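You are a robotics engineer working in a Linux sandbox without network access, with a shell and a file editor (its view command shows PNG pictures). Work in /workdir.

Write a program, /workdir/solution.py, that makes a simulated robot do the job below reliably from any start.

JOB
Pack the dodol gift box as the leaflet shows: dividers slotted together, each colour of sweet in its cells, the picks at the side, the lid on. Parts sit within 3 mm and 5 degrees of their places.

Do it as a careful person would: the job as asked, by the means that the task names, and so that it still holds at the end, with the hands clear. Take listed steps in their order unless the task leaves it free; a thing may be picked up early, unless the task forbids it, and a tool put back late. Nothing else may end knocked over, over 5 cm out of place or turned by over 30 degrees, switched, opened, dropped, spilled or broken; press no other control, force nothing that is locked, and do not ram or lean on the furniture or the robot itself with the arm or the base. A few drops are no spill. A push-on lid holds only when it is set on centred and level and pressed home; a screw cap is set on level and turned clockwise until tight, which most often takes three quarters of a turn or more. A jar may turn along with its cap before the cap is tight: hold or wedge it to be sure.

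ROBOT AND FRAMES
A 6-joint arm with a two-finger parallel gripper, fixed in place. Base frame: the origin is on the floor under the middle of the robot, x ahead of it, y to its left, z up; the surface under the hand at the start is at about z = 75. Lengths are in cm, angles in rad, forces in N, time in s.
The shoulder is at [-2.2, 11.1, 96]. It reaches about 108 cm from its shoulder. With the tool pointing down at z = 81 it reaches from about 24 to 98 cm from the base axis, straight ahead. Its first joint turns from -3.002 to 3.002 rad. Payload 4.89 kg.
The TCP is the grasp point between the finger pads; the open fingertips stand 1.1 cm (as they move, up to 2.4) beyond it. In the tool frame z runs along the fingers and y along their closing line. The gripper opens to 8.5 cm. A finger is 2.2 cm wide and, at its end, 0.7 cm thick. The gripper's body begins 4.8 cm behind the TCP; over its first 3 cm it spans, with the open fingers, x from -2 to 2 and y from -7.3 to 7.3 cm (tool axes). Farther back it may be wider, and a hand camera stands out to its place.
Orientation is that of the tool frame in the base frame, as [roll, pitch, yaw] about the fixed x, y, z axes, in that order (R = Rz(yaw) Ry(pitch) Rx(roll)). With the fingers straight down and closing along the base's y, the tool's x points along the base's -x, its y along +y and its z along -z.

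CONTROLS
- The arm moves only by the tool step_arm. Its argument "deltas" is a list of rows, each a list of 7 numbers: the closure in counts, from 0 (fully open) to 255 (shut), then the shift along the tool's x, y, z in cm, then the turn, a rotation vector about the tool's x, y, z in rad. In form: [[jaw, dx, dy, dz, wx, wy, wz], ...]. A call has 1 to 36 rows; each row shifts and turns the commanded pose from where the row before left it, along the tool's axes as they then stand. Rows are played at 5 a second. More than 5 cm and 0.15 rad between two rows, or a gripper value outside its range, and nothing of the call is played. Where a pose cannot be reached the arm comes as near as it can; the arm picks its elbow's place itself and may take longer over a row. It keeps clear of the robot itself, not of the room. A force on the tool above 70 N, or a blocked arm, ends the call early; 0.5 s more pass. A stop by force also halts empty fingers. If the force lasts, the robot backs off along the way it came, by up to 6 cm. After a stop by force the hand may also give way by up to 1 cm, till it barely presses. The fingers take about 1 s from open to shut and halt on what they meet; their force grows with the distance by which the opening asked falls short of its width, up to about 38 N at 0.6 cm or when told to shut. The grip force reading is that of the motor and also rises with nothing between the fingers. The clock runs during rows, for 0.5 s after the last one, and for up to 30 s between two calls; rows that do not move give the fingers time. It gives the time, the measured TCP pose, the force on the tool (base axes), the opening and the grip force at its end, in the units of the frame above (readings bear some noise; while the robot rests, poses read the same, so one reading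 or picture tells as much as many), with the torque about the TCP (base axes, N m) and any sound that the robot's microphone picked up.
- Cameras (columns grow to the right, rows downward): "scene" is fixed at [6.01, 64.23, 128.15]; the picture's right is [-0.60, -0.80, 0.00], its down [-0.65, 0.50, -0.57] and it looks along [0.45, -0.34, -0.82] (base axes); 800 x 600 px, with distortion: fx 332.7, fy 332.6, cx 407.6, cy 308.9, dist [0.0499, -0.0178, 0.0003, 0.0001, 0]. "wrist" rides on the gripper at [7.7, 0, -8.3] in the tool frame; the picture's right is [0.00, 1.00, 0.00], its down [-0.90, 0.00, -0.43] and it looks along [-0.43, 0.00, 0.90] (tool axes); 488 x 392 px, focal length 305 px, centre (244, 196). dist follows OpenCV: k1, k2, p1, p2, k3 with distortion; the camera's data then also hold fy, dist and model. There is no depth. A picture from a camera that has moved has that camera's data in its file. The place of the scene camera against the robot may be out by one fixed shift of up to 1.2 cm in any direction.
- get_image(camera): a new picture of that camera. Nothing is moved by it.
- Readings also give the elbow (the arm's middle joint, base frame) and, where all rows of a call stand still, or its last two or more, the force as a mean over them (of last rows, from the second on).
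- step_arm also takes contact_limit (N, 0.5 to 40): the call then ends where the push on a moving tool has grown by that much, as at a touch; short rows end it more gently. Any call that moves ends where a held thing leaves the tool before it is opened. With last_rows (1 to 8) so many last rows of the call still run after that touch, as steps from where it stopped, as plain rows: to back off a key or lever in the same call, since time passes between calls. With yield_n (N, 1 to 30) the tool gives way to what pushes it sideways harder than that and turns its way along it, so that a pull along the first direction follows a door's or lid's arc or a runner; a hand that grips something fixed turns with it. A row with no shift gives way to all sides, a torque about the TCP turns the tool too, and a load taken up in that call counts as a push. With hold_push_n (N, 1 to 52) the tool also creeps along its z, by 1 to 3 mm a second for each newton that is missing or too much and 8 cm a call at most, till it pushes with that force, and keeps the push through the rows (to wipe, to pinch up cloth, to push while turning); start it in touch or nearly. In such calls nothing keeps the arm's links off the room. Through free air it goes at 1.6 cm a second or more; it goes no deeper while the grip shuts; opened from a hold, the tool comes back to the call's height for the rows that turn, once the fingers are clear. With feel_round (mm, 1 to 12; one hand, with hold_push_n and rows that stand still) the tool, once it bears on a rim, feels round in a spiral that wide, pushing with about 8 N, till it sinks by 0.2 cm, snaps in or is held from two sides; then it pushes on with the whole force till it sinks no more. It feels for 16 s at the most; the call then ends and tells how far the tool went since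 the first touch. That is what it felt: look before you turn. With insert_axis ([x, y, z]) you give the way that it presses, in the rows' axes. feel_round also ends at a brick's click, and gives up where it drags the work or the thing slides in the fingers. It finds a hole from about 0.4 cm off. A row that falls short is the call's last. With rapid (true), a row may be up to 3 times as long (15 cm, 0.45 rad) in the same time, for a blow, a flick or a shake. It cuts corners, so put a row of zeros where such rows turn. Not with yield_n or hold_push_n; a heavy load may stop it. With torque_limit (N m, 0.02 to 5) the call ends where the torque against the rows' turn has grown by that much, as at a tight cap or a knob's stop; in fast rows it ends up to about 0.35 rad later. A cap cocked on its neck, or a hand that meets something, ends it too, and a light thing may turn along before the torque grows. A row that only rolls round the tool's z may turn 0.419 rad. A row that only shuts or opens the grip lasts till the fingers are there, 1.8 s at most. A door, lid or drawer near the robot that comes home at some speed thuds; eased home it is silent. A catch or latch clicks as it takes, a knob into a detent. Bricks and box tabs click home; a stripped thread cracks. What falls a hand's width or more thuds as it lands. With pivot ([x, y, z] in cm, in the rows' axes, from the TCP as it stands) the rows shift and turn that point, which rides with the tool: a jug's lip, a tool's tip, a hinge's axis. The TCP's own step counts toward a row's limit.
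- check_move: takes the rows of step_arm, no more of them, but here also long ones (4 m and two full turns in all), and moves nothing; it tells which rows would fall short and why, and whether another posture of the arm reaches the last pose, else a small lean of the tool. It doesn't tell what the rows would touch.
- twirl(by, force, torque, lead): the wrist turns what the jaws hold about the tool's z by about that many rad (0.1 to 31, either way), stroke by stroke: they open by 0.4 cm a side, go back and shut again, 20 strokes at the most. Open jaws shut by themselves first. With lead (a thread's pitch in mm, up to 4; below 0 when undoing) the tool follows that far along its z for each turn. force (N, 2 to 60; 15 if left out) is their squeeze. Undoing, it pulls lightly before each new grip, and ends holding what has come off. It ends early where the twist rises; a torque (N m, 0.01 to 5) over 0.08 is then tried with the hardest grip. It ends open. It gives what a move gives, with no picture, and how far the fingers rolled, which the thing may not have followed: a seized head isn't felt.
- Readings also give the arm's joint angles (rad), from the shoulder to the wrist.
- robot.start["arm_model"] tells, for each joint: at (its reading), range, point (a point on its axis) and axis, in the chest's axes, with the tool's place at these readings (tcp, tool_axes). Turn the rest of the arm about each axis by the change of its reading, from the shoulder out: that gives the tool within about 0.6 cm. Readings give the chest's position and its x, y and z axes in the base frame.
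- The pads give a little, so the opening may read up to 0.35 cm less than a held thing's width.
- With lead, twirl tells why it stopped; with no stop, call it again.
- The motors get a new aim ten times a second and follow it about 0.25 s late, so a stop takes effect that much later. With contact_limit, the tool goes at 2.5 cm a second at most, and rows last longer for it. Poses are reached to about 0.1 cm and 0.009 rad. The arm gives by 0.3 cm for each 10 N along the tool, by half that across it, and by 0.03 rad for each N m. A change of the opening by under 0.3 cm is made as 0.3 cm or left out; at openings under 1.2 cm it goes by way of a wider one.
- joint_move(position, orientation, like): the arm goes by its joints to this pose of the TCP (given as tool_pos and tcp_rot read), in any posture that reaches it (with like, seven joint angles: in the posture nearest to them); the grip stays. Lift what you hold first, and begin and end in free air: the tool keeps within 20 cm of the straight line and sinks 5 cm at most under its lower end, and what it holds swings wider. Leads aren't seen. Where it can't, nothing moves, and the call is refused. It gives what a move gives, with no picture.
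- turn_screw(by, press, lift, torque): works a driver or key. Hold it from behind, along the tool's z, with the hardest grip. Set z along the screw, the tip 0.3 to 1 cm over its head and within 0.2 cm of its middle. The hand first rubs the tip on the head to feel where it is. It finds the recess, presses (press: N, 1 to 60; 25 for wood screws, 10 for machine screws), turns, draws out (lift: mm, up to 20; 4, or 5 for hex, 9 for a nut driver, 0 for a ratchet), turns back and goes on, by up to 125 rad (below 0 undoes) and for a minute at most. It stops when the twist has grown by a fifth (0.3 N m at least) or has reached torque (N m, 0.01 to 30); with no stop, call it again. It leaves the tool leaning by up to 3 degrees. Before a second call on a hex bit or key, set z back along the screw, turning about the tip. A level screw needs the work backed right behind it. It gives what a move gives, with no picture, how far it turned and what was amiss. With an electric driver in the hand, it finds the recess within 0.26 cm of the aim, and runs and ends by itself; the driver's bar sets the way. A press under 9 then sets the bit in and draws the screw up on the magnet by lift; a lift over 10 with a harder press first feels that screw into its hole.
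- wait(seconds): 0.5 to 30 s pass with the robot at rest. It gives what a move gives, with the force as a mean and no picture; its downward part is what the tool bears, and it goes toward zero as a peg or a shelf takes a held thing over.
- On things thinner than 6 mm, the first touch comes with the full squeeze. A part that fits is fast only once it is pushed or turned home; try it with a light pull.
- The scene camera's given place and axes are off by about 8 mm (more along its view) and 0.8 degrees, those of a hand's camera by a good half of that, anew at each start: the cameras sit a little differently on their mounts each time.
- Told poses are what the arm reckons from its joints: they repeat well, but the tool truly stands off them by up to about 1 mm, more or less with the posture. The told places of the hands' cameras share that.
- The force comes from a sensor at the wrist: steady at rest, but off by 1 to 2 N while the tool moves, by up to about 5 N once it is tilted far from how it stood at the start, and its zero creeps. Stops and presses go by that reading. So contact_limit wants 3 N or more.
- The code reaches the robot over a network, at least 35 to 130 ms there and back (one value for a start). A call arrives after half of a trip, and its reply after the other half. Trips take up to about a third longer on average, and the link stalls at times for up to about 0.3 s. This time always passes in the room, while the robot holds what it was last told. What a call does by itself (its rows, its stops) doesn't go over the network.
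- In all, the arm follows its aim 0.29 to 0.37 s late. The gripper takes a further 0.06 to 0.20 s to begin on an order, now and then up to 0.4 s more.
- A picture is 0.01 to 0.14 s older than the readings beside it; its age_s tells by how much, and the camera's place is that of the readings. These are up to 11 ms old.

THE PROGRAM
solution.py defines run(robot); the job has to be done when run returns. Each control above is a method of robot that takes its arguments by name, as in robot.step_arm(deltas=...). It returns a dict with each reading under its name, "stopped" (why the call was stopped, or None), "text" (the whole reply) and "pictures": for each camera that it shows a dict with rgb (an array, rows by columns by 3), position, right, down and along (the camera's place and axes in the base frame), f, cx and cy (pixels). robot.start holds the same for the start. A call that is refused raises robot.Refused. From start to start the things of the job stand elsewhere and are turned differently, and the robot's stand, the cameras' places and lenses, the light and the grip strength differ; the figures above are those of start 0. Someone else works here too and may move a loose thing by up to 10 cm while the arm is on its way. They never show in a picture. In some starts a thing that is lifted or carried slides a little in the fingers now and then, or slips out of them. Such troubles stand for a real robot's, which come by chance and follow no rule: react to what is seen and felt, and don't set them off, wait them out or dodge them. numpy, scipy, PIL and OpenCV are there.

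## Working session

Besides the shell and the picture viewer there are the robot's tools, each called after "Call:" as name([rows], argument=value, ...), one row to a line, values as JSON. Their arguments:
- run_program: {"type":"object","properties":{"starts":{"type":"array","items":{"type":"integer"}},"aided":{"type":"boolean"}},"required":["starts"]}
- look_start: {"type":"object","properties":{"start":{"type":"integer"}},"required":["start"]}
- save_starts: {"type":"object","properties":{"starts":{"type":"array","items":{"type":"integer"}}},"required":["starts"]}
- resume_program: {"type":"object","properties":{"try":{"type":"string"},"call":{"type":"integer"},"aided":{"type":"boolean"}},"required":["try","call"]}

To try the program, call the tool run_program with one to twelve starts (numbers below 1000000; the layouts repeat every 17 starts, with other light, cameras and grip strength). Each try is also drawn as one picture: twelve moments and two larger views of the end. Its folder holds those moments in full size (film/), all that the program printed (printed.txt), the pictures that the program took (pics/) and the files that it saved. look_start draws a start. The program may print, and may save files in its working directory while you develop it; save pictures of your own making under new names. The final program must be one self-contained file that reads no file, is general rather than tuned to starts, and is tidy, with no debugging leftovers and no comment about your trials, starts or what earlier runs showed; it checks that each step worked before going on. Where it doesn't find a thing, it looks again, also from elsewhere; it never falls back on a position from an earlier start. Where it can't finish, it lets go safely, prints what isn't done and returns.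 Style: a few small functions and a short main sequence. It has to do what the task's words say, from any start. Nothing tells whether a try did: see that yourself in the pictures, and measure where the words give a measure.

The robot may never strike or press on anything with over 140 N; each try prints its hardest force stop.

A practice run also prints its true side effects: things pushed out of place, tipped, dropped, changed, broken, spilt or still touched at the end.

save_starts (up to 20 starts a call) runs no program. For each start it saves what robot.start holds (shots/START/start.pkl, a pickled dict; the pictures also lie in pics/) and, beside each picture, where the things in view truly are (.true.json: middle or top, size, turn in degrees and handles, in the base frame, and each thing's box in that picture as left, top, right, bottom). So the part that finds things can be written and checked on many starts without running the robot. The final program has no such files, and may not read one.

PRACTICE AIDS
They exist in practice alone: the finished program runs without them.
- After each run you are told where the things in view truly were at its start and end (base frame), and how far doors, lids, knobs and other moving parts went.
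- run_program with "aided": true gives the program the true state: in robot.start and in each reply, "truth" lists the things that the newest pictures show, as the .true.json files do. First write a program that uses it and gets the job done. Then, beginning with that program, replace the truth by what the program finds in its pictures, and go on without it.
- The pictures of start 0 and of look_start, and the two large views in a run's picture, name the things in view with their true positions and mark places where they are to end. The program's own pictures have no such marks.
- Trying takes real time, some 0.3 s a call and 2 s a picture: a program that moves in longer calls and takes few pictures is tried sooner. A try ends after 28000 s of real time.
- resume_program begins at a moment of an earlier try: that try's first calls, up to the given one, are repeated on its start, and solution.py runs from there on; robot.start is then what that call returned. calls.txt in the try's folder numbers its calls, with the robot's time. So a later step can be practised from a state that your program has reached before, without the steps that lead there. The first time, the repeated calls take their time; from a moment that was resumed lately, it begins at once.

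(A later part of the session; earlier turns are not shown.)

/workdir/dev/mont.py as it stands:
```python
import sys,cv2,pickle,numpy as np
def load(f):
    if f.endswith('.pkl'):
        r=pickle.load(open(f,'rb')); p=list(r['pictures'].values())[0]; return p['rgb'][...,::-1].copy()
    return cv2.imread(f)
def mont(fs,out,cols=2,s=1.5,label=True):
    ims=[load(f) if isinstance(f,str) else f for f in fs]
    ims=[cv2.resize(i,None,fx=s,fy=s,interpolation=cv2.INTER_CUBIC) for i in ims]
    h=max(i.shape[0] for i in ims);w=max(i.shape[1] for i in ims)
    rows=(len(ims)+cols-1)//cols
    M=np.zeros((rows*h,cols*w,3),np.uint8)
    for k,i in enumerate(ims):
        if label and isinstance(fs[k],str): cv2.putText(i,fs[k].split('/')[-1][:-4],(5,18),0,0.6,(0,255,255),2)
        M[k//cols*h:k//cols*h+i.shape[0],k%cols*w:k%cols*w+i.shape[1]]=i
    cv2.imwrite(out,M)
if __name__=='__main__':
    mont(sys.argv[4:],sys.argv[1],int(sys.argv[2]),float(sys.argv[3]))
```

```bash
cd /workdir && cat src/c_things.py && cat dev/lib.py && cat dev/base.py
```

```text
# ---------------------------------------------------------------- the things

@dataclass(eq=False)
class Kind:
    """A kind of thing: its shape, and how it is spotted and measured."""
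    name: str
    model: list
    reach: float        # its half length
    level: float        # the usual height of its foot
    plane: float        # the height of its marks over its foot
    marks: list         # (colour, half sizes, band of distances that shows it, band that doesn't, contrast)
    freedom: tuple      # how far a rough pose may be off
    guesses: tuple = (np.eye(4),)
    sure: float = 0.55  # the share of its outline that has to be confirmed


def frame(x, y, width, z):
    """Four red bars round a rectangle of half sizes x and y."""
    return [bar for s in (1, -1) for bar in (block((s * x, s * (x - width)), (-y, y), z, 'red'),
                                             block((-x, x), (s * y, s * (y - width)), z, 'red'))]


def sweet_kind(colour):
    pyramid = np.vstack([ring(1.42, 0.86, 3), ring(-0.81, 0.86, 3), ring(0.86, 1.9, 3), ring(0, 2.86, 1)])
    cup = np.vstack([ring(1.65, 0, 24), ring(1.885, 1.63, 24)])
    leans = [(0, 0), *ring(0.4, 0, 6)[:, :2]]
    guesses = [pose(z=1.5) @ pose(rx=rx, ry=ry) @ pose(z=-1.5, rz=k * np.pi / 6) for rx, ry in leans for k in range(4)]
    return Kind(colour + ' sweet', [Solid(pyramid, colour, 0.2), Rim(1.9, 1.63), Solid(cup, 'cup', 0.3)],
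                3, TABLE + 0.6, 1.5, [(colour, (0, 0), (-1, 0.6), (1.9, 2.6), 0.7)],
                (0.4, 0.4, 0.4, 0.15, 0.15, 0.3), guesses, 0.5)


def divider_kind(name, slots, bar):
    teeth = [block(x, (-0.15, 0.15), slots, 'gold', 0.2) for x in ((-8.35, -3.06), (-2.64, 2.64), (3.06, 8.35))]
    return Kind(name, [block((-8.35, 8.35), (-0.15, 0.15), bar, 'gold', 0.2), *teeth], 9.5, TABLE + 0.8, 1.6,
                [('gold', (8.2, 0.15), (-1, 0), (1.4, 2.0), 0.3)], (0.5, 0.5, 0.3, 0.03, 0.02, 0.05))


BOX = Kind('box', [*frame(9.95, 8.7, 0.25, (0, 4)), block((7.2, 7.45), (-8.45, 8.45), (0.4, 2.4), 'red'),
                   block((-9.7, 9.7), (-8.45, 8.45), (0, 0.4), 'floor')], 13, TABLE, 4,
           [('red', (9.95, 8.7), (-0.4, 0.05), (-7, -4.5), 0.4)], (1, 1, 0, 0, 0, 0.1),
           (np.eye(4), pose(rz=np.pi)), 0.45)
LID = Kind('lid', [*frame(10.34, 9.09, 1.45, (1.79, 1.95)), *frame(10.34, 9.09, 0.25, (0, 1.95)),
                   block((-10.34, 10.34), (-0.6, 0.6), (1.95, 2.03), 'gold')], 13, TABLE + 0.8, 2,
           [('red', (10.35, 9.1), (-1.3, -0.2), (-4, -2.5), 0.5), ('gold', (9.5, 0.3), (-1, 0), (2, 3), 0.4)],
           (0.6, 0.6, 0.5, 0.05, 0.05, 0.05))
PACKET = Kind('packet of picks', [block((-6.5, 6.5), (-0.8, 0.8), (1.59, 1.6), 'white', 0.2)], 8, TABLE + 0.4, 1.6,
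              [('white', (6.5, 0.8), (-0.35, -0.05), (0.3, 1.0), 0.15), ('white', (4.5, 0.3), (0.2, 0.45), (-1, 0), 0.1)],
              (0.5, 0.5, 0.5, 0.03, 0.06, 0.05), sure=0.7)
SLOTS_UP = divider_kind('divider with slots up', (1, 2), (0, 1))
SLOTS_DOWN = divider_kind('divider with slots down', (0, 1), (1, 2))
SWEETS = {colour: sweet_kind(colour) for colour in ('brown', 'green', 'purple')}


def measure(kind, rough, views, reach=8):
    """The best fit from a rough pose, and the share of the outline that confirms it."""
    tries = [fit(kind.model, rough @ guess, views, kind.freedom, (reach, reach / 2, 3)) for guess in kind.guesses]
    return fit(kind.model, max(tries, key=lambda t: t[1])[0], views, kind.freedom, (3, 2, 2))
import sys,glob,pickle,time,os
for f in sorted(glob.glob('/workdir/src/[a-c]_*.py')): exec(compile(open(f).read(),f,'exec'))
sys.path.insert(0,'/workdir/dev')
from mont import mont
NOM=np.eye(4); NOM[:3,:3]=np.array([[0,1,0],[-0.9023,0,-0.4311],[-0.4311,0,0.9023]]).T; NOM[:3,3]=[7.7,0,-8.3]
def tool_of(r):
    m=pose(*r['tool_pos']); m[:3,:3]=Rotation.from_euler('xyz',r['tcp_rot']).as_matrix(); return m
def view(f,cam,gap=None):
    r=pickle.load(open(f,'rb')); p=r['pictures']['wrist']
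    if 'arm' in r: v=View(p,tool_of(r['arm']),r['arm']['finger_gap'],cam)
    else:
        v=View(p,np.eye(4),gap,cam); v.tool=v.told@inv(NOM)
    v.truth=r.get('truth'); v.name=f; return v
def tpose(t):
    h=t['size'][2]/2
    return pose(*t['centre'],0,0,np.radians(t['yaw']))@pose(z=-h)
def truths(views):
    T=[]
    for v in views:
        for t in v.truth or []:
            if not any(q['name']==t['name'] and norm(np.subtract(q['centre'],t['centre']))<1 for q in T): T.append(t)
    return T
def draw(v,model,at,s=2,crop=None,gain=1.0):
    im=cv2.resize(np.clip(v.raw*v.camera.gain*gain,0,255).astype(np.uint8)[...,::-1].copy(),None,fx=s,fy=s,interpolation=cv2.INTER_CUBIC)
    if model is not None:
        pts,uv,n,c=outline(model,at,v)
        for u in uv: cv2.circle(im,tuple(np.round((u+.5)*s-.5).astype(int).tolist()),1,(255,255,0),-1)
    if crop:
        c=np.round(v.pixels(moved(at,np.array([[0,0,1.5]])))[0]*s).astype(int); k=int(crop*s)
        im=cv2.copyMakeBorder(im,k,k,k,k,0); c=np.clip(c,0,[488*s,392*s]); im=im[c[1]:c[1]+2*k,c[0]:c[0]+2*k]
    return im
DIRS=[d for d in sorted(glob.glob('/workdir/runs/00[89]_*')) if not d.endswith('32')]
np.set_printoptions(suppress=True,linewidth=160,precision=3)
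import numpy as np, cv2, pickle
from scipy.spatial.transform import Rotation as Rot

def down(yaw, lean=0.0):
    R0 = np.diag([-1.0, 1.0, -1.0])
    return Rot.from_euler('z', yaw).as_matrix() @ Rot.from_euler('y', -lean).as_matrix() @ R0

class Arm:
    def __init__(s, robot):
        s.r = robot; s.jaw = 0; s.take(robot.start); s.cp=s.p.copy(); s.cR=s.R.copy(); s.log=[]; s.quiet=False
    def take(s, rep):
        s.rep = rep
        s.p = np.array(rep['tool_pos'], float)
        s.R = Rot.from_euler('xyz', rep['tcp_rot']).as_matrix()
        return rep
    def rows(s, p0, R0, p, R, step, turn=0.14):
        w = Rot.from_matrix(R0.T @ R).as_rotvec()
        n = max(1, int(np.ceil(max(np.linalg.norm(p - p0) / step, np.linalg.norm(w) / turn))))
        out = []
        for i in range(n):
            Ri = R0 @ Rot.from_rotvec(w * i / n).as_matrix()
            out.append([s.jaw, *(Ri.T @ (p - p0) / n), *(w / n)])
        return [[float(v) for v in r] for r in out]
    def go(s, p, R=None, step=4.0, hold=0, **kw):
        p = np.array(p, float); R = s.cR if R is None else R
        rows = s.rows(s.cp, s.cR, p, R, step) + [[s.jaw,0,0,0,0,0,0]]*hold
        for k in range(0, len(rows), 36):
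            rep = s.take(s.r.step_arm(deltas=rows[k:k + 36], **kw))
            if rep['stopped']: break
        if rep['stopped']:
            d=(p-s.cp)/np.linalg.norm(p-s.cp); s.cp=s.cp+d*((s.p-s.cp)@d)
        else: s.cp, s.cR = p, R
        s.log.append((s.cp.copy(), s.cR.copy(), s.p.copy(), s.R.copy(), rep['joint angles'], hold))
        if not s.quiet: print('go', np.round(p,2), '->', s.p, 'rot err', np.round(Rot.from_matrix(s.R@R.T).as_rotvec(),4), 'F', rep['force'], 'gap', rep['finger_gap'], rep['grasp_force'], rep['stopped'], 't', rep['time'])
        return rep
    def grip(s, jaw, n=1):
        s.jaw = jaw
        rep = s.take(s.r.step_arm(deltas=[[jaw,0,0,0,0,0,0]]*n))
        print('grip', jaw, rep['finger_gap'], rep['grasp_force'], rep['force'], s.p)
        return rep
    def pic(s, name, cam='wrist'):
        rep = s.r.get_image(camera=cam)
        pickle.dump(rep, open(f'{name}.pkl', 'wb'))
        return rep
    def cam_at(s, target, dist, yaw, lean):
        R = down(yaw, lean)
        along = R @ np.array([-0.43, 0, 0.903])
        c = np.array(target) - dist * along
        return c - R @ np.array([7.7, 0, -8.3]), R
```

```bash
cd /workdir && cat dev/x5.py && cat dev/t5.py && cat layouts.txt | head -60
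```

```text
Z=np.array([0,0,1.])
def settle(a,p,R,tol=(0.05,0.03),arm=8.1):
    rng=np.random.default_rng(1)
    q=a.quiet;a.quiet=True
    a.go(p+a.bias,R)
    for k in range(25):
        e=R.T@(a.p-p); w=Rot.from_matrix(a.R@R.T).as_rotvec()
        if abs(e[0])<tol[0] and abs(e[1])+arm*abs(w[2])<tol[1]: break
        a.bias=a.bias-0.3*(a.p-p)
        d=rng.normal(size=2);d*=0.04/np.linalg.norm(d)
        a.go(p+a.bias+[*d,0],Rot.from_euler('z',-0.6*w[2]).as_matrix()@R)
    print('settle',k,np.round(e,3),np.round(w*1000,1),np.round(a.bias,2)); a.quiet=q
def run(robot):
    a = Arm(robot); a.quiet=True; a.bias=np.zeros(3)
    T=robot.start['truth']
    by=np.radians(-86.65); X=np.array([np.cos(by),np.sin(by),0]); Y=np.array([-np.sin(by),np.cos(by),0])
    o=np.array([61.30,10.90,75]); g=o-1.25*X
    def best(yaws): return min([(y+np.pi)%(2*np.pi)-np.pi for y in yaws],key=lambda y:abs(y-0.3))
    for k,(x,t,ang) in enumerate(((46.5,g+2.85*Y,by),(50.5,g-2.85*Y,by),(54.5,g+2.85*X,by+np.pi/2),(58.5,g-2.85*X,by+np.pi/2))):
        R=down(np.pi/2); a.jaw=195
        a.go([x,43.62,86],R); a.pic(f'dpre{k}')
        settle(a,np.array([x,43.62,75.8+0.85+2.42]),R,(0.04,0.08)); a.grip(255); print(a.p)
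        a.go([x,43.62,86],R); a.pic(f'dheld{k}')
        R=down(best([ang,ang+np.pi])); h=0.85+2.42
        a.go(t+11*Z,R); a.pic(f'dhi{k}')
        settle(a,t+(4.3+h)*Z,R); a.pic(f'dmid{k}')
        a.quiet=False
        a.go(a.cp-1.6*Z,step=0.2,contact_limit=3)
        settle(a,t+(2.7+h)*Z,R); a.pic(f'dlo{k}')
        a.go(a.cp-2.5*Z,step=0.15,contact_limit=4); print('bottom at',a.p[2]-75-h,a.rep['wrist_torque'])
        a.pic(f'din{k}'); a.grip(215); a.quiet=True
        a.go(a.cp+8*Z); a.pic(f'dout{k}')
    cells={'brown':[(-1,1),(0,0),(1,-1)],'green':[(0,1),(1,0),(-1,-1)],'purple':[(1,1),(-1,0),(0,-1)]}
    for name,cs in cells.items():
        for k,(s,(i,j)) in enumerate(zip([t for t in T if name in t['name']],cs)):
            ang=by+(np.pi/2 if i>=0 else 0 if j==0 else np.pi/4*j)
            py=best([ang,ang+np.pi]); sy=np.radians(s['yaw'])
            gy=best([py-by+sy+m*2*np.pi/3 for m in range(3)])
            p=np.array([s['centre'][0],s['centre'][1]-0.08,75.8 if s['centre'][2]>77 else 75]); tip=(1.1,0.8,0.6)[k]
            a.jaw=115; a.go(p+9*Z,down(gy)); a.pic(f'spre_{name}{k}')
            a.go(p+(tip+2.28)*Z); a.grip(152); a.go(p+10*Z); a.pic(f'sheld_{name}{k}')
            t=g+5.715*(i*X+j*Y)
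            a.go(t+11*Z,down(py))
            settle(a,t+(4.3+2.28)*Z,down(py),(0.06,0.05),0); a.pic(f'slo_{name}{k}')
            a.quiet=False; a.go(a.cp-(4.3-1.9)*Z,step=0.3,contact_limit=3); a.grip(139); a.quiet=True
            a.go(a.cp+8*Z); r=a.pic(f'sout_{name}{k}')
            b=[t for t in r['truth'] if 'gift' in t['name']][0]
            m=min([t for t in r['truth'] if name in t['name']],key=lambda q:np.linalg.norm(np.array(q['centre'])[:2]-t[:2]))
            print(name,i,j,'tip',tip,np.round(t,2),m['centre'],(m['yaw']-np.degrees(by)+60)%120-60,m['tilt'],'box',b['centre'],b['yaw'])
    pk=[t for t in T if 'packet' in t['name']][0]; py=np.radians(pk['yaw'])
    p=np.array([*pk['centre'][:2],75])-[0,0.08,0]; a.jaw=170
    a.go(p+10*Z,down(best([py,py+np.pi]))); a.pic('ppre'); a.go(p+(1.0+2.42)*Z); a.grip(220); a.go(p+11*Z); a.pic('pheld')
    R=down(best([by+np.pi/2,by-np.pi/2])); t=o+8.575*X
    a.go(t+11*Z,R); settle(a,t+(4.1+2.42)*Z,R,(0.06,0.08)); a.pic('plo'); a.grip(195); a.go(t+11*Z); r=a.pic('pout'); print(t,[t for t in r['truth'] if 'packet' in t['name']])
    p=np.array([66.7,-15.08,75.8]); a.jaw=170; R=down(np.pi/2)
    a.go(p+14*Z,R); a.pic('lpre'); a.go(p+(2.6+2.42)*Z); a.grip(255); a.go(p+12*Z); a.pic('lheld')
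    R=down(best([by,by+np.pi])); a.go(o+12*Z,R); a.pic('lhi'); settle(a,o+(4.3+2.6+2.42)*Z,R,(0.05,0.06)); a.pic('llo')
    a.quiet=False
    a.go(a.cp-3*Z,step=0.15,contact_limit=4); print('lid bottom',a.p[2]-75-2.6-2.42)
    a.go(a.cp-1*Z,step=0.1,contact_limit=15); print('lid bottom',a.p[2]-75-2.6-2.42, a.rep['text']); a.pic('lin'); a.grip(170); a.go(o+18*Z); r=a.pic('lout')
    print([t for t in r['truth'] if 'lid' in t['name']])
from lib import *
cal=pickle.load(open('cal.pkl','rb'))
K={'gift':BOX,'lid':LID,'divider':SLOTS_UP,'packet':PACKET,**SWEETS}
if len(sys.argv)>3: K={k:K[k] for k in sys.argv[3:]}
for d in DIRS[int(sys.argv[1])::int(sys.argv[2])]:
    cam=Camera(); cam.gain,mount,box=cal[d]
    sv=[view(f'{d}/survey{k}.pkl',cam) for k in range(6)]; T=truths(sv); print(d[-7:])
    for n,kind in K.items():
        cam.mount=np.eye(4) if n=='gift' else mount
        t0=time.time(); tt=[t for t in T if n in t['name']]; good={}; bad=[]
        for v in sv:
            for at in spot(v,kind,count=len(tt)+1):
                at,s=measure(kind,at,[v],5)
                i=int(np.argmin([apart(at,tpose(t)) for t in tt])); e=apart(at,tpose(tt[i]))
                if e<2.5: good[i]=max(good.get(i,(0,0)),(round(float(s),2),round(float(e),1)))
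                else: bad.append((round(float(s),2),at[:2,3].round().tolist()))
        print('  ',n,'OK ' if len(tt)==len(good) else 'MISS',list(good.values()),sorted(bad)[::-1][:2],round(time.time()-t0,1))
== 0 [40.59, 42.01, 99.45] [3.14, 0.0, -3.14] [  6.01  64.23 128.15] [ 0.453  -0.3442 -0.8224] 332.7 [ 0.0499 -0.0178  0.0003  0.0001  0.    ] (600, 800, 3) 305.1 (392, 488, 3) [-0.0, 0.0, 96.01]
    red gift box           [61.3, 11.0, 77.0] [19.9, 17.4, 4.0] -87.0 0 
    slotted card divider   [46.5, 43.7, 76.8] [16.7, 0.3, 2.0] -90.0 0 
    slotted card divider   [50.5, 43.7, 76.8] [16.7, 0.3, 2.0] -90.0 0 
    slotted card divider   [54.5, 43.7, 76.8] [16.7, 0.3, 2.0] -90.0 180 
    slotted card divider   [58.5, 43.7, 76.8] [16.7, 0.3, 2.0] -90.0 180 
    brown soursop sweet    [73.6, 52.1, 77.3] [3.8, 3.8, 3.0] -19.0 0 
    brown soursop sweet    [64.0, 52.2, 77.3] [3.8, 3.8, 3.0] 51.0 0 
    brown soursop sweet    [51.7, -9.7, 77.3] [3.8, 3.8, 3.0] -90.0 0 
    green pandan sweet     [72.0, 39.4, 77.3] [3.8, 3.8, 3.0] 148.0 0 
    green pandan sweet     [66.1, 45.5, 77.3] [3.8, 3.8, 3.0] -10.0 0 
    green pandan sweet     [39.5, -18.3, 76.5] [3.8, 3.8, 3.0] 147.0 0 
    purple yam sweet       [70.2, 26.3, 76.5] [3.8, 3.8, 3.0] -41.0 0 
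    purple yam sweet       [64.0, 35.2, 77.3] [3.8, 3.8, 3.0] 145.0 0 
    purple yam sweet       [46.5, -28.3, 77.3] [3.8, 3.8, 3.0] 148.0 0 
    bamboo pick packet     [37.3, -1.8, 75.8] [13.0, 1.6, 1.6] -132.0 0 
    window lid             [66.7, -15.0, 77.9] [20.7, 18.2, 4.3] -90.0 0 
== 1 [26.03, 57.22, 106.14] [-3.142, 0.0, -3.142] [ 40.48  64.   144.05] [ 0.2174 -0.4458 -0.8683] 370.1 [ 0.0499 -0.0178  0.0003  0.0001  0.    ] (600, 800, 3) 305.1 (392, 488, 3) [-0.01, 0.01, 96.02]
    red gift box           [60.8, 13.2, 77.0] [19.9, 17.4, 4.0] -173.0 0 
    slotted card divider   [47.5, 44.2, 76.8] [16.7, 0.3, 2.0] -91.0 0 
    slotted card divider   [51.5, 44.1, 76.8] [16.7, 0.3, 2.0] -91.0 0 
    slotted card divider   [55.5, 44.0, 76.8] [16.7, 0.3, 2.0] -91.0 180 
    slotted card divider   [59.5, 43.9, 76.8] [16.7, 0.3, 2.0] -91.0 180 
    brown soursop sweet    [74.3, 54.4, 77.3] [3.8, 3.8, 3.0] 58.0 0 
    brown soursop sweet    [67.0, 58.6, 76.9] [3.8, 3.8, 3.0] -64.0 17 
    brown soursop sweet    [53.1, -5.5, 77.3] [3.8, 3.8, 3.0] -112.0 0 
    green pandan sweet     [71.5, 41.7, 77.3] [3.8, 3.8, 3.0] -29.0 0 
    green pandan sweet     [64.3, 48.2, 77.3] [3.8, 3.8, 3.0] 123.0 0 
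    green pandan sweet     [43.7, -17.1, 77.3] [3.8, 3.8, 3.0] -172.0 0 
    purple yam sweet       [73.5, 33.3, 77.3] [3.8, 3.8, 3.0] -130.0 0 
    purple yam sweet       [64.7, 35.3, 77.3] [3.8, 3.8, 3.0] 144.0 0 
    purple yam sweet       [46.8, -28.8, 77.1] [3.8, 3.8, 3.0] -113.0 28 
    bamboo pick packet     [42.9, -4.9, 76.2] [13.0, 1.6, 1.6] 97.0 9 
    window lid             [64.4, -17.7, 77.9] [20.7, 18.2, 4.3] -101.0 0 
== 2 [52.39, 19.92, 108.42] [3.142, 0.0, 3.141] [  6.6   49.06 128.74] [ 0.7135 -0.418  -0.5623] 416.4 [ 0.0499 -0.0178  0.0003  0.0001  0.    ] (600, 800, 3) 305.1 (392, 488, 3) [-0.01, 0.0, 95.99]
    red gift box           [68.0, 15.9, 77.0] [19.9, 17.4, 4.0] 4.0 0 
    slotted card divider   [61.5, 43.7, 76.8] [16.7, 0.3, 2.0] -90.0 0 
    slotted card divider   [65.5, 43.7, 76.8] [16.7, 0.3, 2.0] -90.0 0 
    slotted card divider   [69.5, 43.7, 76.8] [16.7, 0.3, 2.0] -90.0 180 
    slotted card divider   [73.5, 43.7, 76.8] [16.7, 0.3, 2.0] -90.0 180 
    brown soursop sweet    [86.0, 52.2, 77.3] [3.8, 3.8, 3.0] -90.0 0 
    brown soursop sweet    [79.0, 52.2, 77.3] [3.8, 3.8, 3.0] 51.0 0 
    brown soursop sweet    [66.0, -7.7, 77.3] [3.8, 3.8, 3.0] -168.0 0 
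    green pandan sweet     [87.8, 41.5, 77.3] [3.8, 3.8, 3.0] -2.0 0 
    green pandan sweet     [79.0, 43.7, 77.3] [3.8, 3.8, 3.0] 98.0 0 
    green pandan sweet     [54.0, -12.2, 76.5] [3.8, 3.8, 3.0] -41.0 0 
    purple yam sweet       [86.0, 35.2, 77.3] [3.8, 3.8, 3.0] 4.0 0 
    purple yam sweet       [77.0, 29.0, 76.9] [3.8, 3.8, 3.0] 113.0 19 
    purple yam sweet       [67.0, -25.8, 77.3] [3.8, 3.8, 3.0] 93.0 0 
    bamboo pick packet     [45.4, -10.4, 75.8] [13.0, 1.6, 1.6] 67.0 0 
    window lid             [80.0, -16.2, 77.9] [20.7, 18.2, 4.3] -90.0 0 
== 3 [52.03, 33.18, 109.24] [3.142, 0.002, -3.142] [  6.12  63.41 128.87] [ 0.4974 -0.7075 -0.5021] 344.0 [ 0.0499 -0.0178  0.0003  0.0001  0.    ] (600, 800, 3) 305.1 (392, 488, 3) [0.0, -0.0, 96.0]
    red gift box           [75.8, 5.9, 77.0] [19.9, 17.4, 4.0] 180.0 0 
    slotted card divider   [56.5, 38.7, 76.8] [16.7, 0.3, 2.0] -90.0 0 
    slotted card divider   [60.5, 38.7, 76.8] [16.7, 0.3, 2.0] -90.0 0 
    slotted card divider   [64.5, 38.7, 76.8] [16.7, 0.3, 2.0] -90.0 180 
    slotted card divider   [68.5, 38.7, 76.8] [16.7, 0.3, 2.0] -90.0 180 
    brown soursop sweet    [82.5, 51.4, 77.3] [3.8, 3.8, 3.0] -91.0 0 
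    brown soursop sweet    [74.0, 47.2, 77.3] [3.8, 3.8, 3.0] 51.0 0 
    brown soursop sweet    [60.8, -12.3, 77.3] [3.8, 3.8, 3.0] -169.0 0 
```

View /workdir/start0/pics/000_scene.png

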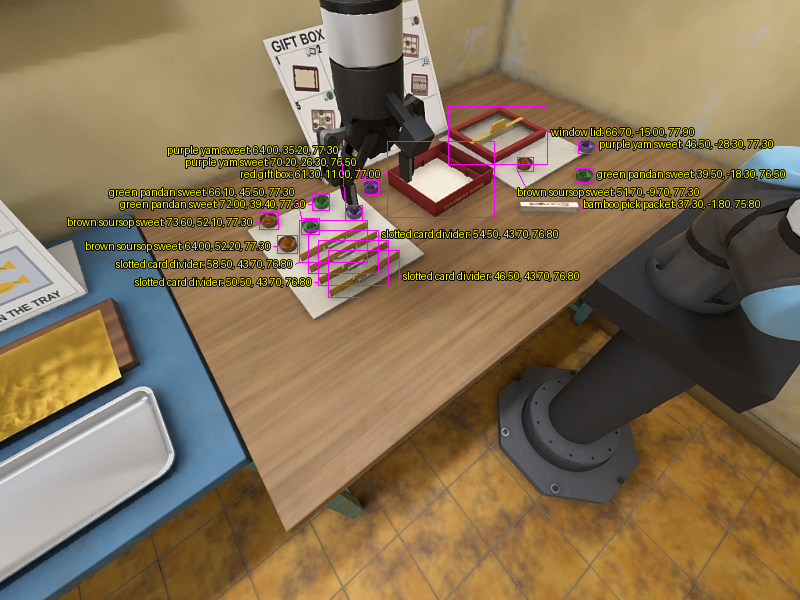

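```bash
cd /workdir && cat dev/x6.py dev/t2.py dev/t4.py dev/t6.py && ls runs runs/007_start0 && cat runs/007_start0/printed.txt | head -120
```

```text
Z=np.array([0,0,1.])
def reach_lean(p):
    r=np.hypot(p[0]-6,p[1]); return float(np.clip((r-86)/30,0,0.55))
def run(robot):
    a=Arm(robot); a.quiet=True
    T={}
    def pic(n):
        r=a.pic(n); 
        r['arm']=a.rep; r['arm'].pop('pictures',None); pickle.dump(r,open(n+'.pkl','wb'))
        if a.rep['stopped'] or np.linalg.norm(a.p-a.cp)>0.6: print(n,'stopped',a.rep['stopped'],a.p,a.cp)
        for t in r['truth']:
            if not any(q['name']==t['name'] and np.linalg.norm(np.subtract(q['centre'],t['centre']))<1 for q in T.values()): T[len(T)]=t
    a.go([max(a.p[0],36),a.p[1],112],down(0))
    for k,(x,y,l) in enumerate(((42,52,0),(42,18,0),(42,-14,0),(62,-14,0.15),(62,18,0.15),(60,50,0.2))):
        a.go([x,y,112],down(0,l),step=4.9); pic(f'survey{k}')
    things=list(T.values()); print(len(things))
    box=np.array([t for t in things if 'gift' in t['name']][0]['centre'])
    a.go(*a.cam_at([box[0]+26,box[1],86],42,0,0.6)); pic('leaf')
    a.go([box[0]-5,box[1],100],down(0))
    for k,(yaw,h,d) in enumerate(((0,19,0),(-1.4,17,1),(1.4,17,1),(0.5,24,3))):
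        R=down(yaw); a.go([*(box[:2]+R[:2,0]*(0-d)),75+h],R); pic(f'cal{k}')
    dv=np.array([t['centre'] for t in things if 'divider' in t['name']]); c=dv.mean(0)
    a.go([c[0]-5,c[1],92],down(0)); pic('dside')
    for k in (0,3):
        d=dv[np.argsort(dv[:,0])[k]]; a.go([d[0],d[1],86.5],down(np.pi/2)); pic(f'dtop{k}')
    a.go([c[0],c[1],92],down(0.5))
    sw=sorted([t for t in things if 'sweet' in t['name']],key=lambda t:-t['centre'][1])
    a.jaw=100
    for k,t in enumerate(sw):
        p=np.array([*t['centre'][:2],76.5]); az=np.arctan2(p[1],p[0]-6); l=reach_lean(p)
        R=down(az,l); a.go(p-9*R[:,2],R); pic(f'sw{k}a')
        if l==0:
            R=down(az+0.5); a.go(p-9*R[:,2]-4.5*R[:,0],R); pic(f'sw{k}b')
    t=[t for t in things if 'packet' in t['name']][0]; p=np.array([*t['centre'][:2],75]); y=(np.radians(t['yaw'])+np.pi/2)%np.pi-np.pi/2
    a.go(p+12*Z,down(y)); pic('pka'); y=(y+np.pi)%np.pi-np.pi/2; a.go(p+12*Z,down(y)); pic('pkb')
    t=[t for t in things if 'lid' in t['name']][0]; p=np.array([*t['centre'][:2],75]); y=(np.radians(t['yaw'])+np.pi/2)%np.pi-np.pi/2
    a.jaw=0; a.go(p+20*Z,down(0)); pic('lida'); a.go(p+16*Z,down(y)); pic('lidb')
from lib import *
cal=pickle.load(open('cal.pkl','rb'))
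S={}
def add(n,v,P):
    uv=v.pixels(P); ok=v.clear(uv)
    if ok.any(): S.setdefault(n,[]).append(v.colours(uv[ok][None])[0])
for d in DIRS:
    cam=Camera(); cam.gain,cam.mount,box=cal[d]
    sv=[view(f'{d}/survey{k}.pkl',cam) for k in range(6)]; T=truths(sv)
    sw=sorted([t for t in T if 'sweet' in t['name']],key=lambda t:-t['centre'][1])
    for k,t in enumerate(sw):
        if t['tilt']: continue
        c=t['name'].split()[0]; at=tpose(t)
        for v in [view(f'{d}/sw{k}a.pkl',cam)]:
            add(c+'_pyr',v,moved(at,ring(0.3,1.8,12))); add(c+'_cup',v,moved(at,ring(1.2,0.9,6)[1::2]))
            add('mat' if t['centre'][2]>77 else 'wood',v,moved(at,ring(3.2,0,8)))
        for v in sv: add(c+'_far',v,moved(at,ring(0.2,1.6,3)))
    v=view(f'{d}/dside.pkl',cam)
    for t in T:
        if 'divider' in t['name']: add('gold',v,moved(tpose(t),np.array([[x,0,1.3] for x in (-7,-5,5,7)])))
        if 'lid' in t['name']:
            v2=view(f'{d}/lidb.pkl',cam); add('lid',v2,moved(tpose(t),np.array([[x,y,2.0] for x in (-5,0,5) for y in (-8.3,8.3)]))); add('ribbon',v2,moved(tpose(t),np.array([[x,0,2.1] for x in (-7,-5,5,7)])))
        if 'packet' in t['name']:
            v2=view(f'{d}/pka.pkl',cam); add('packet',v2,moved(tpose(t),np.array([[x,0,1.6] for x in (-5.5,5.5)])))
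    v=view(f'{d}/cal0.pkl',cam); add('box',v,moved(box,np.array([[x,y,2.9] for x in (-6,0,6) for y in (-8.45,8.45)]))); add('floor',v,moved(box,ring(3,0.4,8)))
for n in sorted(S):
    a=np.vstack(S[n]); L=np.log(a+8); z=L[:,0]-L[:,1]+1j*(L[:,1]-L[:,2]); h=np.angle(z.mean())
    print(f'{n:12s}',np.median(a,0).round(),'mag',np.percentile(abs(z),[5,25,50,75,95]),'hue',h+np.percentile(np.angle(z*np.exp(-1j*h)),[5,25,50,75,95]))
from lib import *
from scipy.optimize import minimize
cal=pickle.load(open('cal.pkl','rb'))
data=[]
for d in DIRS:
    cam=Camera(); cam.gain,cam.mount,box=cal[d]
    T=truths([view(f'{d}/survey{k}.pkl',cam) for k in range(6)])
    sw=sorted([t for t in T if 'sweet' in t['name']],key=lambda t:-t['centre'][1])
    for k,t in enumerate(sw):
        vs=[view(f,cam) for f in (f'{d}/sw{k}a.pkl',f'{d}/sw{k}b.pkl') if os.path.exists(f)]
        if not t['tilt']: data.append((t['name'].split()[0],tpose(t),vs))
def model(q,c):
    return [Solid(np.vstack([ring(q[0],q[1],3),ring(-q[0]/2-q[4],q[1],3),ring(q[2],1.9,3),ring(-q[2]/2-q[9],1.9,3),[[0,0,q[3]]]]),c,0.2),Rim(q[5],q[6]),
            Solid(np.vstack([ring(q[7],0,24),ring(q[8],q[6],24)]),'cup',0.3)]
q=np.array([1.42,0.77,0.75,2.85,0.08,1.86,1.55,1.6,1.88,0.03])
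P=[a for _,a,_ in data]
def total(q,idx):
    M={c:model(q,c) for c in ('brown','green','purple')}; s=[]
    for i in idx:
        c,_,vs=data[i]
        for v in vs:
            _,uv,n,col=outline(M[c],P[i],v); o,w=find_edges(v,uv,n,col,2); s.append([ (w*np.exp(-o**2/2))[col==k].mean() for k in (c,'rim','cup')])
    return np.nanmean(s,0)
for it in range(4):
    M={c:model(q,c) for c in ('brown','green','purple')}
    for i,(c,at,vs) in enumerate(data): P[i],s=fit(M[c],at,vs,(.2,.2,0,0,0,.03),(4,3,2))
    idx=range(it%3,len(data),3)
    for k in range(len(q)):
        h=0.06 if k in (1,3,6) else 0.03
        if k in (4,9): h=min(h,q[k]-0.005)
        f=[total(q+d*h*np.eye(len(q))[k],idx).sum() for d in (-1,0,1)]
        cur=f[0]+f[2]-2*f[1]; q[k]+=h*(np.clip((f[0]-f[2])/(2*cur),-1,1) if cur<0 else np.sign(f[2]-f[0]))
        if k in (4,9): q[k]=max(q[k],0.015)
    print(q,total(q,idx))
M={c:model(q,c) for c in ('brown','green','purple')}
E=[];ims=[]
for c,at,vs in data:
    a,s=fit(M[c],at,vs,(.5,.5,.5,.3,.3,.3),(4,3,2,2)); e=twist(inv(at)@a); 
    a1,s1=fit(M[c],at,vs[:1],(.5,.5,.5,.3,.3,.3),(4,3,2,2)); e1=twist(inv(at)@a1)
    E.append([*e[:3],*np.degrees(e[3:]),s,*e1[:3],*np.degrees(e1[3:]),s1])
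    if len(ims)<10 and len(E)%11==0: ims.append(draw(vs[0],M[c],a,4,45,1.3))
E=np.array(E); print(E.mean(0)); print(E.std(0)); print(abs(E).max(0))
for c in ('brown','green','purple'):
    k=[d[0]==c for d in data]; print(c,E[k][:,[5,12]].mean(0),E[k][:,[5,12]].std(0))
mont(ims,'../v.png',5,0.8)
from lib import *
# shape checks for lid, divider, packet: overlay of close-up fits from truth
cal=pickle.load(open('cal.pkl','rb')); ims=[]
R={'lid':[],'divider':[],'packet':[]}
for i,d in enumerate(DIRS):
    cam=Camera(); cam.gain,cam.mount,box=cal[d]
    T=truths([view(f'{d}/survey{k}.pkl',cam) for k in range(6)])
    for n,kind,fs in (('lid',LID,['lida','lidb']),('divider',DIVIDER,['dside','dtop0']),('packet',PACKET,['pkb','pka'])):
        t=min([t for t in T if n in t['name']],key=lambda t:t['centre'][0]); at=tpose(t); vs=[view(f'{d}/{f}.pkl',cam) for f in fs]
        a,s=fit(kind.model,at,vs,(.5,.5,.5,.1,.15,.05),(16,8,4,2,2)); e=twist(inv(at)@a); c=moved(a,np.array([0,0,t['size'][2]/2]))-t['centre']
        a1,s1=fit(kind.model,at,vs[1:],(.5,.5,.5,.1,.15,.05),(16,8,4,2,2)); e1=twist(inv(a)@a1)
        R[n].append([*c,*np.degrees(e[3:]),t['tilt'],s,*e1[:3],*np.degrees(e1[3:]),s1])
        if i==1: ims+=[draw(v,kind.model,a,2) for v in vs]
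for n in R: print(n); print(np.round(R[n],2))
mont(ims[:3]+ims[4:5],'../v.png',2,0.9)
runs:
002_start4
003_start0
004_start0
005_start0
006_start0
007_start0
008_start1
008_start4
008_start5
008_start8
009_start19
009_start20
009_start23
009_start24
009_start26
009_start27
009_start28
009_start29
009_start30
009_start31
009_start32
009_start33
010_start32
010_start49

runs/007_start0:
calls.txt
dheld0.pkl
dheld1.pkl
dheld2.pkl
dheld3.pkl
dhi0.pkl
dhi1.pkl
dhi2.pkl
dhi3.pkl
din0.pkl
din1.pkl
din2.pkl
din3.pkl
dlo0.pkl
dlo1.pkl
dlo2.pkl
dlo3.pkl
dmid0.pkl
dmid1.pkl
dmid2.pkl
dmid3.pkl
dout0.pkl
dout1.pkl
dout2.pkl
dout3.pkl
dpre0.pkl
dpre1.pkl
dpre2.pkl
dpre3.pkl
film
film.png
lheld.pkl
lhi.pkl
lin.pkl
llo.pkl
lout.pkl
lpre.pkl
pheld.pkl
pics
plo.pkl
pout.pkl
ppre.pkl
printed.txt
sheld_brown0.pkl
sheld_brown1.pkl
sheld_brown2.pkl
sheld_green0.pkl
sheld_green1.pkl
sheld_green2.pkl
sheld_purple0.pkl
sheld_purple1.pkl
sheld_purple2.pkl
slo_brown0.pkl
slo_brown1.pkl
slo_brown2.pkl
slo_green0.pkl
slo_green1.pkl
slo_green2.pkl
slo_purple0.pkl
slo_purple1.pkl
slo_purple2.pkl
solution.py
sout_brown0.pkl
sout_brown1.pkl
sout_brown2.pkl
sout_green0.pkl
sout_green1.pkl
sout_green2.pkl
sout_purple0.pkl
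sout_purple1.pkl
sout_purple2.pkl
spre_brown0.pkl
spre_brown1.pkl
spre_brown2.pkl
spre_green0.pkl
spre_green1.pkl
spre_green2.pkl
spre_purple0.pkl
spre_purple1.pkl
spre_purple2.pkl
settle 0 [0.02 0.01 0.03] [ 0.   4.6 -5.2] [0. 0. 0.]
grip 255 0.29 32.2 [0.1, -0.5, -0.1] [46.48 43.6  79.05]
[46.48 43.6  79.05]
settle 1 [ 0.014  0.003 -0.01 ] [-0.1  1.6  2.3] [ 0.02  0.02 -0.01]
go [64.11 12.37 80.96] -> [64.09 12.33 81.03] rot err [-0.0001  0.0016  0.0021] F [-0.1, -0.9, 0.4] gap 0.29 33.0 None t 14.6
settle 4 [-0.036  0.01   0.01 ] [-0.1  1.6  1.3] [0.03 0.05 0.01]
go [64.08 12.39 78.48] -> [63.99 12.35 78.66] rot err [-0.0001  0.0016  0.0027] F [-0.5, 0.1, -0.7] gap 0.29 32.9 stopped in row 17: the force on the tool changed by as much as was asked; the commanded pose now lies on the row's line, as far along as the tool got t 24.2
bottom at 0.38999999999999657 [-0.04, -0.05, -0.02]
grip 215 1.28 0.1 [0.4, 0.2, -0.2] [63.99 12.35 78.66]
settle 0 [-0.01 -0.02 -0.01] [-3.   1.6  3.8] [0.03 0.05 0.01]
grip 255 0.29 32.2 [0.4, -0.8, -0.3] [50.51 43.62 79.06]
[50.51 43.62 79.06]
settle 8 [-0.049 -0.001 -0.02 ] [ 1.8  3.7 -2.7] [ 0.09  0.02 -0.02]
go [58.45 12.03 80.95] -> [58.37 12.02 80.95] rot err [ 0.0018  0.0037 -0.0043] F [0.0, -1.5, -0.5] gap 0.29 32.7 None t 47.6
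settle 24 [ 0.005 -0.058  0.05 ] [ 1.8  3.7 -2.7] [ 0.06  0.05 -0.02]
go [58.46 12.06 78.45] -> [58.4  12.01 80.11] rot err [ 0.0018  0.0037 -0.0043] F [0.1, -0.9, 0.2] gap 0.29 32.5 stopped in row 8: the force on the tool changed by as much as was asked; the commanded pose now lies on the row's line, as far along as the tool got t 75.2
bottom at 1.8399999999999994 [0.12, 0.0, 0.0]
grip 215 1.28 0.0 [0.0, -0.9, 0.0] [58.4  12.01 80.12]
settle 0 [0.01 0.03 0.  ] [-2.  -0.4 -0.2] [ 0.06  0.05 -0.02]
grip 255 0.29 32.5 [0.0, -0.7, -0.5] [54.48 43.6  79.06]
[54.48 43.6  79.06]
settle 24 [-0.093 -0.068 -0.02 ] [ 1.7 -1.9 -2.9] [ 0.12  0.06 -0.11]
go [61.54  9.4  80.86] -> [61.42  9.33 82.13] rot err [ 0.0017 -0.0019 -0.0046] F [0.3, -0.5, -0.5] gap 0.29 32.8 stopped in row 4: the force on the tool changed by as much as was asked; the commanded pose now lies on the row's line, as far along as the tool got t 114.2
settle 11 [-0.026 -0.004 -0.01 ] [ 1.7 -1.9 -2.9] [ 0.13  0.11 -0.02]
go [61.52  9.37 78.45] -> [61.44  9.29 80.17] rot err [ 0.0017 -0.0019 -0.0046] F [0.2, -0.3, -0.1] gap 0.29 32.5 stopped in row 7: the force on the tool changed by as much as was asked; the commanded pose now lies on the row's line, as far along as the tool got t 127.8
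bottom at 1.9000000000000017 [0.05, 0.04, -0.01]
grip 215 1.28 0.1 [0.6, -0.2, -0.6] [61.44  9.29 80.16]
settle 0 [ 0.02 -0.02  0.12] [-3.  -1.6 -3.2] [ 0.13  0.11 -0.02]
grip 255 0.29 33.0 [-1.3, -1.3, 2.9] [58.51 43.61 79.04]
[58.51 43.61 79.04]
settle 5 [ 0.041 -0.001 -0.08 ] [-1.6 -0.1 -2.9] [0.14 0.1  0.05]
go [61.24 15.11 81.02] -> [61.04 15.02 81.03] rot err [-0.0016 -0.0001 -0.0046] F [0.3, -0.4, 0.0] gap 0.29 33.2 None t 149.2
settle 24 [-0.037 -0.045 -0.06 ] [-1.6 -0.1 -2.9] [ 0.14  0.12 -0.02]
go [61.22 15.15 78.45] -> [61.13 15.04 80.12] rot err [-0.0011 -0.0091 -0.0006] F [0.0, 0.0, -0.2] gap 0.29 32.5 stopped in row 9: the force on the tool changed by as much as was asked; the commanded pose now lies on the row's line, as far along as the tool got t 176.6
bottom at 1.8500000000000045 [0.02, 0.02, -0.01]
grip 215 1.28 0.0 [0.1, -0.1, -0.5] [61.14 15.05 80.12]
grip 152 3.81 14.3 [0.0, -0.5, 0.1] [73.51 51.86 79.15]
settle 0 [ 0.016 -0.024  0.01 ] [-0.7  4.6  1.3] [ 0.14  0.12 -0.02]
go [66.74 18.31 79.16] -> [66.57 18.19 79.13] rot err [-0.0007  0.0046  0.0013] F [-0.3, 0.0, 0.0] gap 3.81 14.1 None t 193.6
grip 139 3.84 0.2 [-0.3, -0.3, -0.3] [66.56 18.2  79.12]
brown -1 1 tip 1.1 [66.6  18.19 75.  ] [66.6, 18.1, 76.9] -0.3499999999999943 0 box [61.4, 11.1, 77.0] -87.0
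grip 152 3.78 13.4 [0.4, -0.1, -0.3] [63.9  52.05 78.8 ]
settle 2 [-0.053 -0.001  0.01 ] [-0.5 -2.   2.1] [ 0.17  0.07 -0.01]
go [61.41 12.18 79.17] -> [61.26 12.11 79.16] rot err [-0.0006 -0.     -0.0014] F [0.2, 0.0, -0.8] gap 3.78 13.2 None t 212.1
grip 139 3.84 0.1 [0.9, -0.2, -1.3] [61.26 12.11 79.17]
brown 0 0 tip 0.8 [61.23 12.15 75.  ] [61.4, 12.0, 76.9] 3.6500000000000057 0 box [61.4, 10.9, 77.0] -86.0
grip 152 3.81 16.9 [0.3, -0.8, 0.5] [51.43 -9.8  78.67]
settle 0 [ 0.037 -0.017  0.   ] [-1.4 -3.1  1.1] [ 0.17  0.07 -0.01]
go [56.02  6.18 79.17] -> [55.87  6.15 79.15] rot err [-0.0015 -0.0011  0.0011] F [-0.2, 0.3, -0.7] gap 3.81 17.0 None t 227.0
grip 139 4.0 0.1 [-0.1, 0.4, -0.6] [55.87  6.15 79.15]
brown 1 -1 tip 0.6 [55.86  6.11 75.  ] [56.1, 6.2, 76.9] -0.3499999999999943 0 box [61.4, 10.9, 77.0] -87.0
grip 152 3.78 13.2 [0.4, -0.2, -0.5] [71.88 39.27 79.06]
settle 0 [-0.036 -0.024  0.11 ] [ 1.6  0.1 -2.9] [ 0.17  0.07 -0.01]
go [67.1  12.56 79.17] -> [66.98 12.44 79.08] rot err [ 0.0016  0.0001 -0.0029] F [0.3, -0.3, -0.6] gap 3.78 13.1 stopped in row 9: the force on the tool changed by as much as was asked; the commanded pose now lies on the row's line, as far along as the tool got t 243.2
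grip 139 3.84 0.0 [0.6, -0.2, -0.3] [66.98 12.44 79.07]
green 0 1 tip 1.1 [66.93 12.48 75.  ] [67.1, 12.5, 76.9] -3.3500000000000227 0 box [61.4, 10.9, 77.0] -87.0
grip 152 3.78 13.2 [-0.1, -0.5, -0.3] [66.07 45.26 78.89]
settle 0 [ 0.039  0.03  -0.03 ] [ 1.5  2.1 -2.9] [ 0.17  0.07 -0.01]
go [61.73  6.52 79.17] -> [61.59  6.44 79.2 ] rot err [ 0.0015  0.0021 -0.0029] F [0.3, -0.5, 0.1] gap 3.78 12.7 None t 260.8
grip 139 3.84 0.1 [0.2, -0.6, -0.2] [61.59  6.44 79.17]
green 1 0 tip 0.8 [61.56  6.44 75.  ] [61.5, 6.5, 76.9] 3.6500000000000057 0 box [61.4, 10.9, 77.0] -87.0
grip 152 3.78 13.6 [0.3, -0.5, -0.3] [ 39.22 -18.39  77.92]
settle 0 [ 0.013 -0.014 -0.03 ] [-2.4 -2.7 -6.3] [ 0.17  0.07 -0.01]
go [55.36 17.59 79.17] -> [55.21 17.51 79.12] rot err [-0.0024 -0.0027 -0.0063] F [0.7, 0.2, -0.9] gap 3.78 13.2 None t 276.9
grip 139 3.87 0.1 [0.2, 0.0, -0.2] [55.22 17.52 79.17]
green -1 -1 tip 0.6 [55.19 17.52 75.  ] [55.4, 17.7, 76.9] -3.3500000000000227 0 box [61.1, 11.0, 77.0] -87.0
grip 152 3.81 15.7 [0.3, 0.3, 0.6] [70.06 26.16 78.35]
settle 0 [0.026 0.005 0.02 ] [-1.7  1.9 -2.9] [ 0.17  0.07 -0.01]
go [67.44  6.85 79.17] -> [67.29  6.76 79.19] rot err [-0.0017  0.0019 -0.0029] F [0.2, -0.1, -0.9] gap 3.81 15.7 None t 291.4
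grip 139 3.87 0.1 [0.5, 0.2, -0.9] [67.29  6.76 79.16]
purple 1 1 tip 1.1 [67.27  6.78 75.  ] [67.5, 6.7, 76.9] -0.3499999999999943 0 box [61.1, 10.9, 77.0] -87.0
grip 152 3.81 16.8 [-0.3, -0.8, 1.7] [63.88 35.01 78.84]
settle 0 [-0.038  0.011  0.08 ] [-2.1  1.5 -6.7] [ 0.17  0.07 -0.01]
go [61.06 17.93 79.17] -> [60.93 17.86 79.1 ] rot err [-0.002  -0.0007 -0.0067] F [0.1, -0.2, 1.6] gap 3.81 16.9 None t 308.7
grip 139 3.87 0.2 [1.3, -0.2, 1.0] [60.9  17.86 79.08]
purple -1 0 tip 0.8 [60.89 17.85 75.  ] [60.9, 17.9, 76.9] -0.3499999999999943 0 box [61.2, 10.9, 77.0] -87.0
grip 152 3.78 16.8 [0.5, -0.1, 0.2] [ 46.23 -28.5   78.66]
settle 0 [ 0.034 -0.032  0.07 ] [-1.7  1.9 -0.9] [ 0.17  0.07 -0.01]
go [55.69 11.89 79.17] -> [55.47 11.78 79.1 ] rot err [-0.0017  0.0019 -0.0009] F [0.6, 0.4, -0.6] gap 3.78 16.5 None t 327.4
grip 139 3.87 0.0 [0.6, -0.2, -0.1] [55.47 11.78 79.09]
purple 0 -1 tip 0.6 [55.52 11.81 75.  ] [55.7, 11.8, 76.9] -2.3500000000000227 0 box [61.2, 10.8, 77.0] -87.0
grip 220 1.15 0.0 [0.0, 0.0, -1.2] [37.04 -1.91 78.94]
settle 2 [ 0.003 -0.03   0.03 ] [7.2 7.4 1.1] [0.23 0.   0.06]
grip 195 1.95 0.0 [0.6, -0.1, -0.6] [61.8   2.31 81.49]
[61.80108203  2.33965294 75.        ] [{'name': 'bamboo pick packet', 'centre': [40.0, 4.9, 75.8], 'size': [13.0, 1.6, 1.6], 'yaw': -131.0, 'tilt': 0, 'foot_top_z': [75.0, 76.6]}]
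grip 255 0.61 36.3 [0.7, 0.3, -0.4] [ 66.46 -15.03  80.66]
settle 0 [-0.043  0.048 -0.13 ] [-0.4  7.6  1.3] [0.23 0.   0.06]
go [61.53 10.9  81.38] -> [61.27 10.93 82.27] rot err [0.0029 0.0018 0.0003] F [1.0, -0.2, -0.3] gap 0.61 36.4 stopped in row 18: the force on the tool changed by as much as was asked; the commanded pose now lies on the row's line, as far along as the tool got t 359.1
lid bottom 2.2499999999999964
go [61.53 10.9  81.27] -> [61.28 10.93 82.26] rot err [0.0029 0.0018 0.0003] F [-0.3, -0.1, 3.3] gap 0.61 35.8 stopped in row 8: the force on the tool changed by as much as was asked; the commanded pose now lies on the row's line, as far along as the tool got t 361.3
lid bottom 2.2400000000000055 time: 361.3
tool_pos: [61.28, 10.93, 82.26]
tcp_rot: [3.14, 0.003, -1.512]
force: [-0.3, -0.1, 3.3]
wrist_torque: [0.13, 0.16, -0.01]
finger_gap: 0.61
grasp_force: 35.8
joint angles: [-0.047, 0.426, 0.0, 1.95, 2.374, 1.567, -1.677]
elbow: [23.59, -0.1, 134.68]
joints allow a turn about the tool's z of: [4.712, -1.222]
chest position: [-0.0, 0.0, 96.01]
chest axes: [[1.0, 0.0, 0.0], [0.0, 1.0, 0.0], [0.0, 0.0, 1.0]]
stops so far: 1, the hardest at 70 N
stopped in row 8: the force on the tool changed by as much as was asked; the commanded pose now lies on the row's line, as far along as the tool got
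grip 170 2.82 0.1 [0.5, -0.2, -0.4] [61.28 10.92 82.16]
go [61.3 10.9 93. ] -> [61.01 10.84 92.95] rot err [0.003  0.0008 0.0003] F [0.6, 0.2, -1.0] gap 2.82 0.1 None t 364.1
[{'name': 'window lid', 'centre': [61.3, 10.9, 79.5], 'size': [20.7, 18.2, 4.3], 'yaw': -87.0, 'tilt': 0, 'foot_top_z': [77.4, 81.7]}]
```

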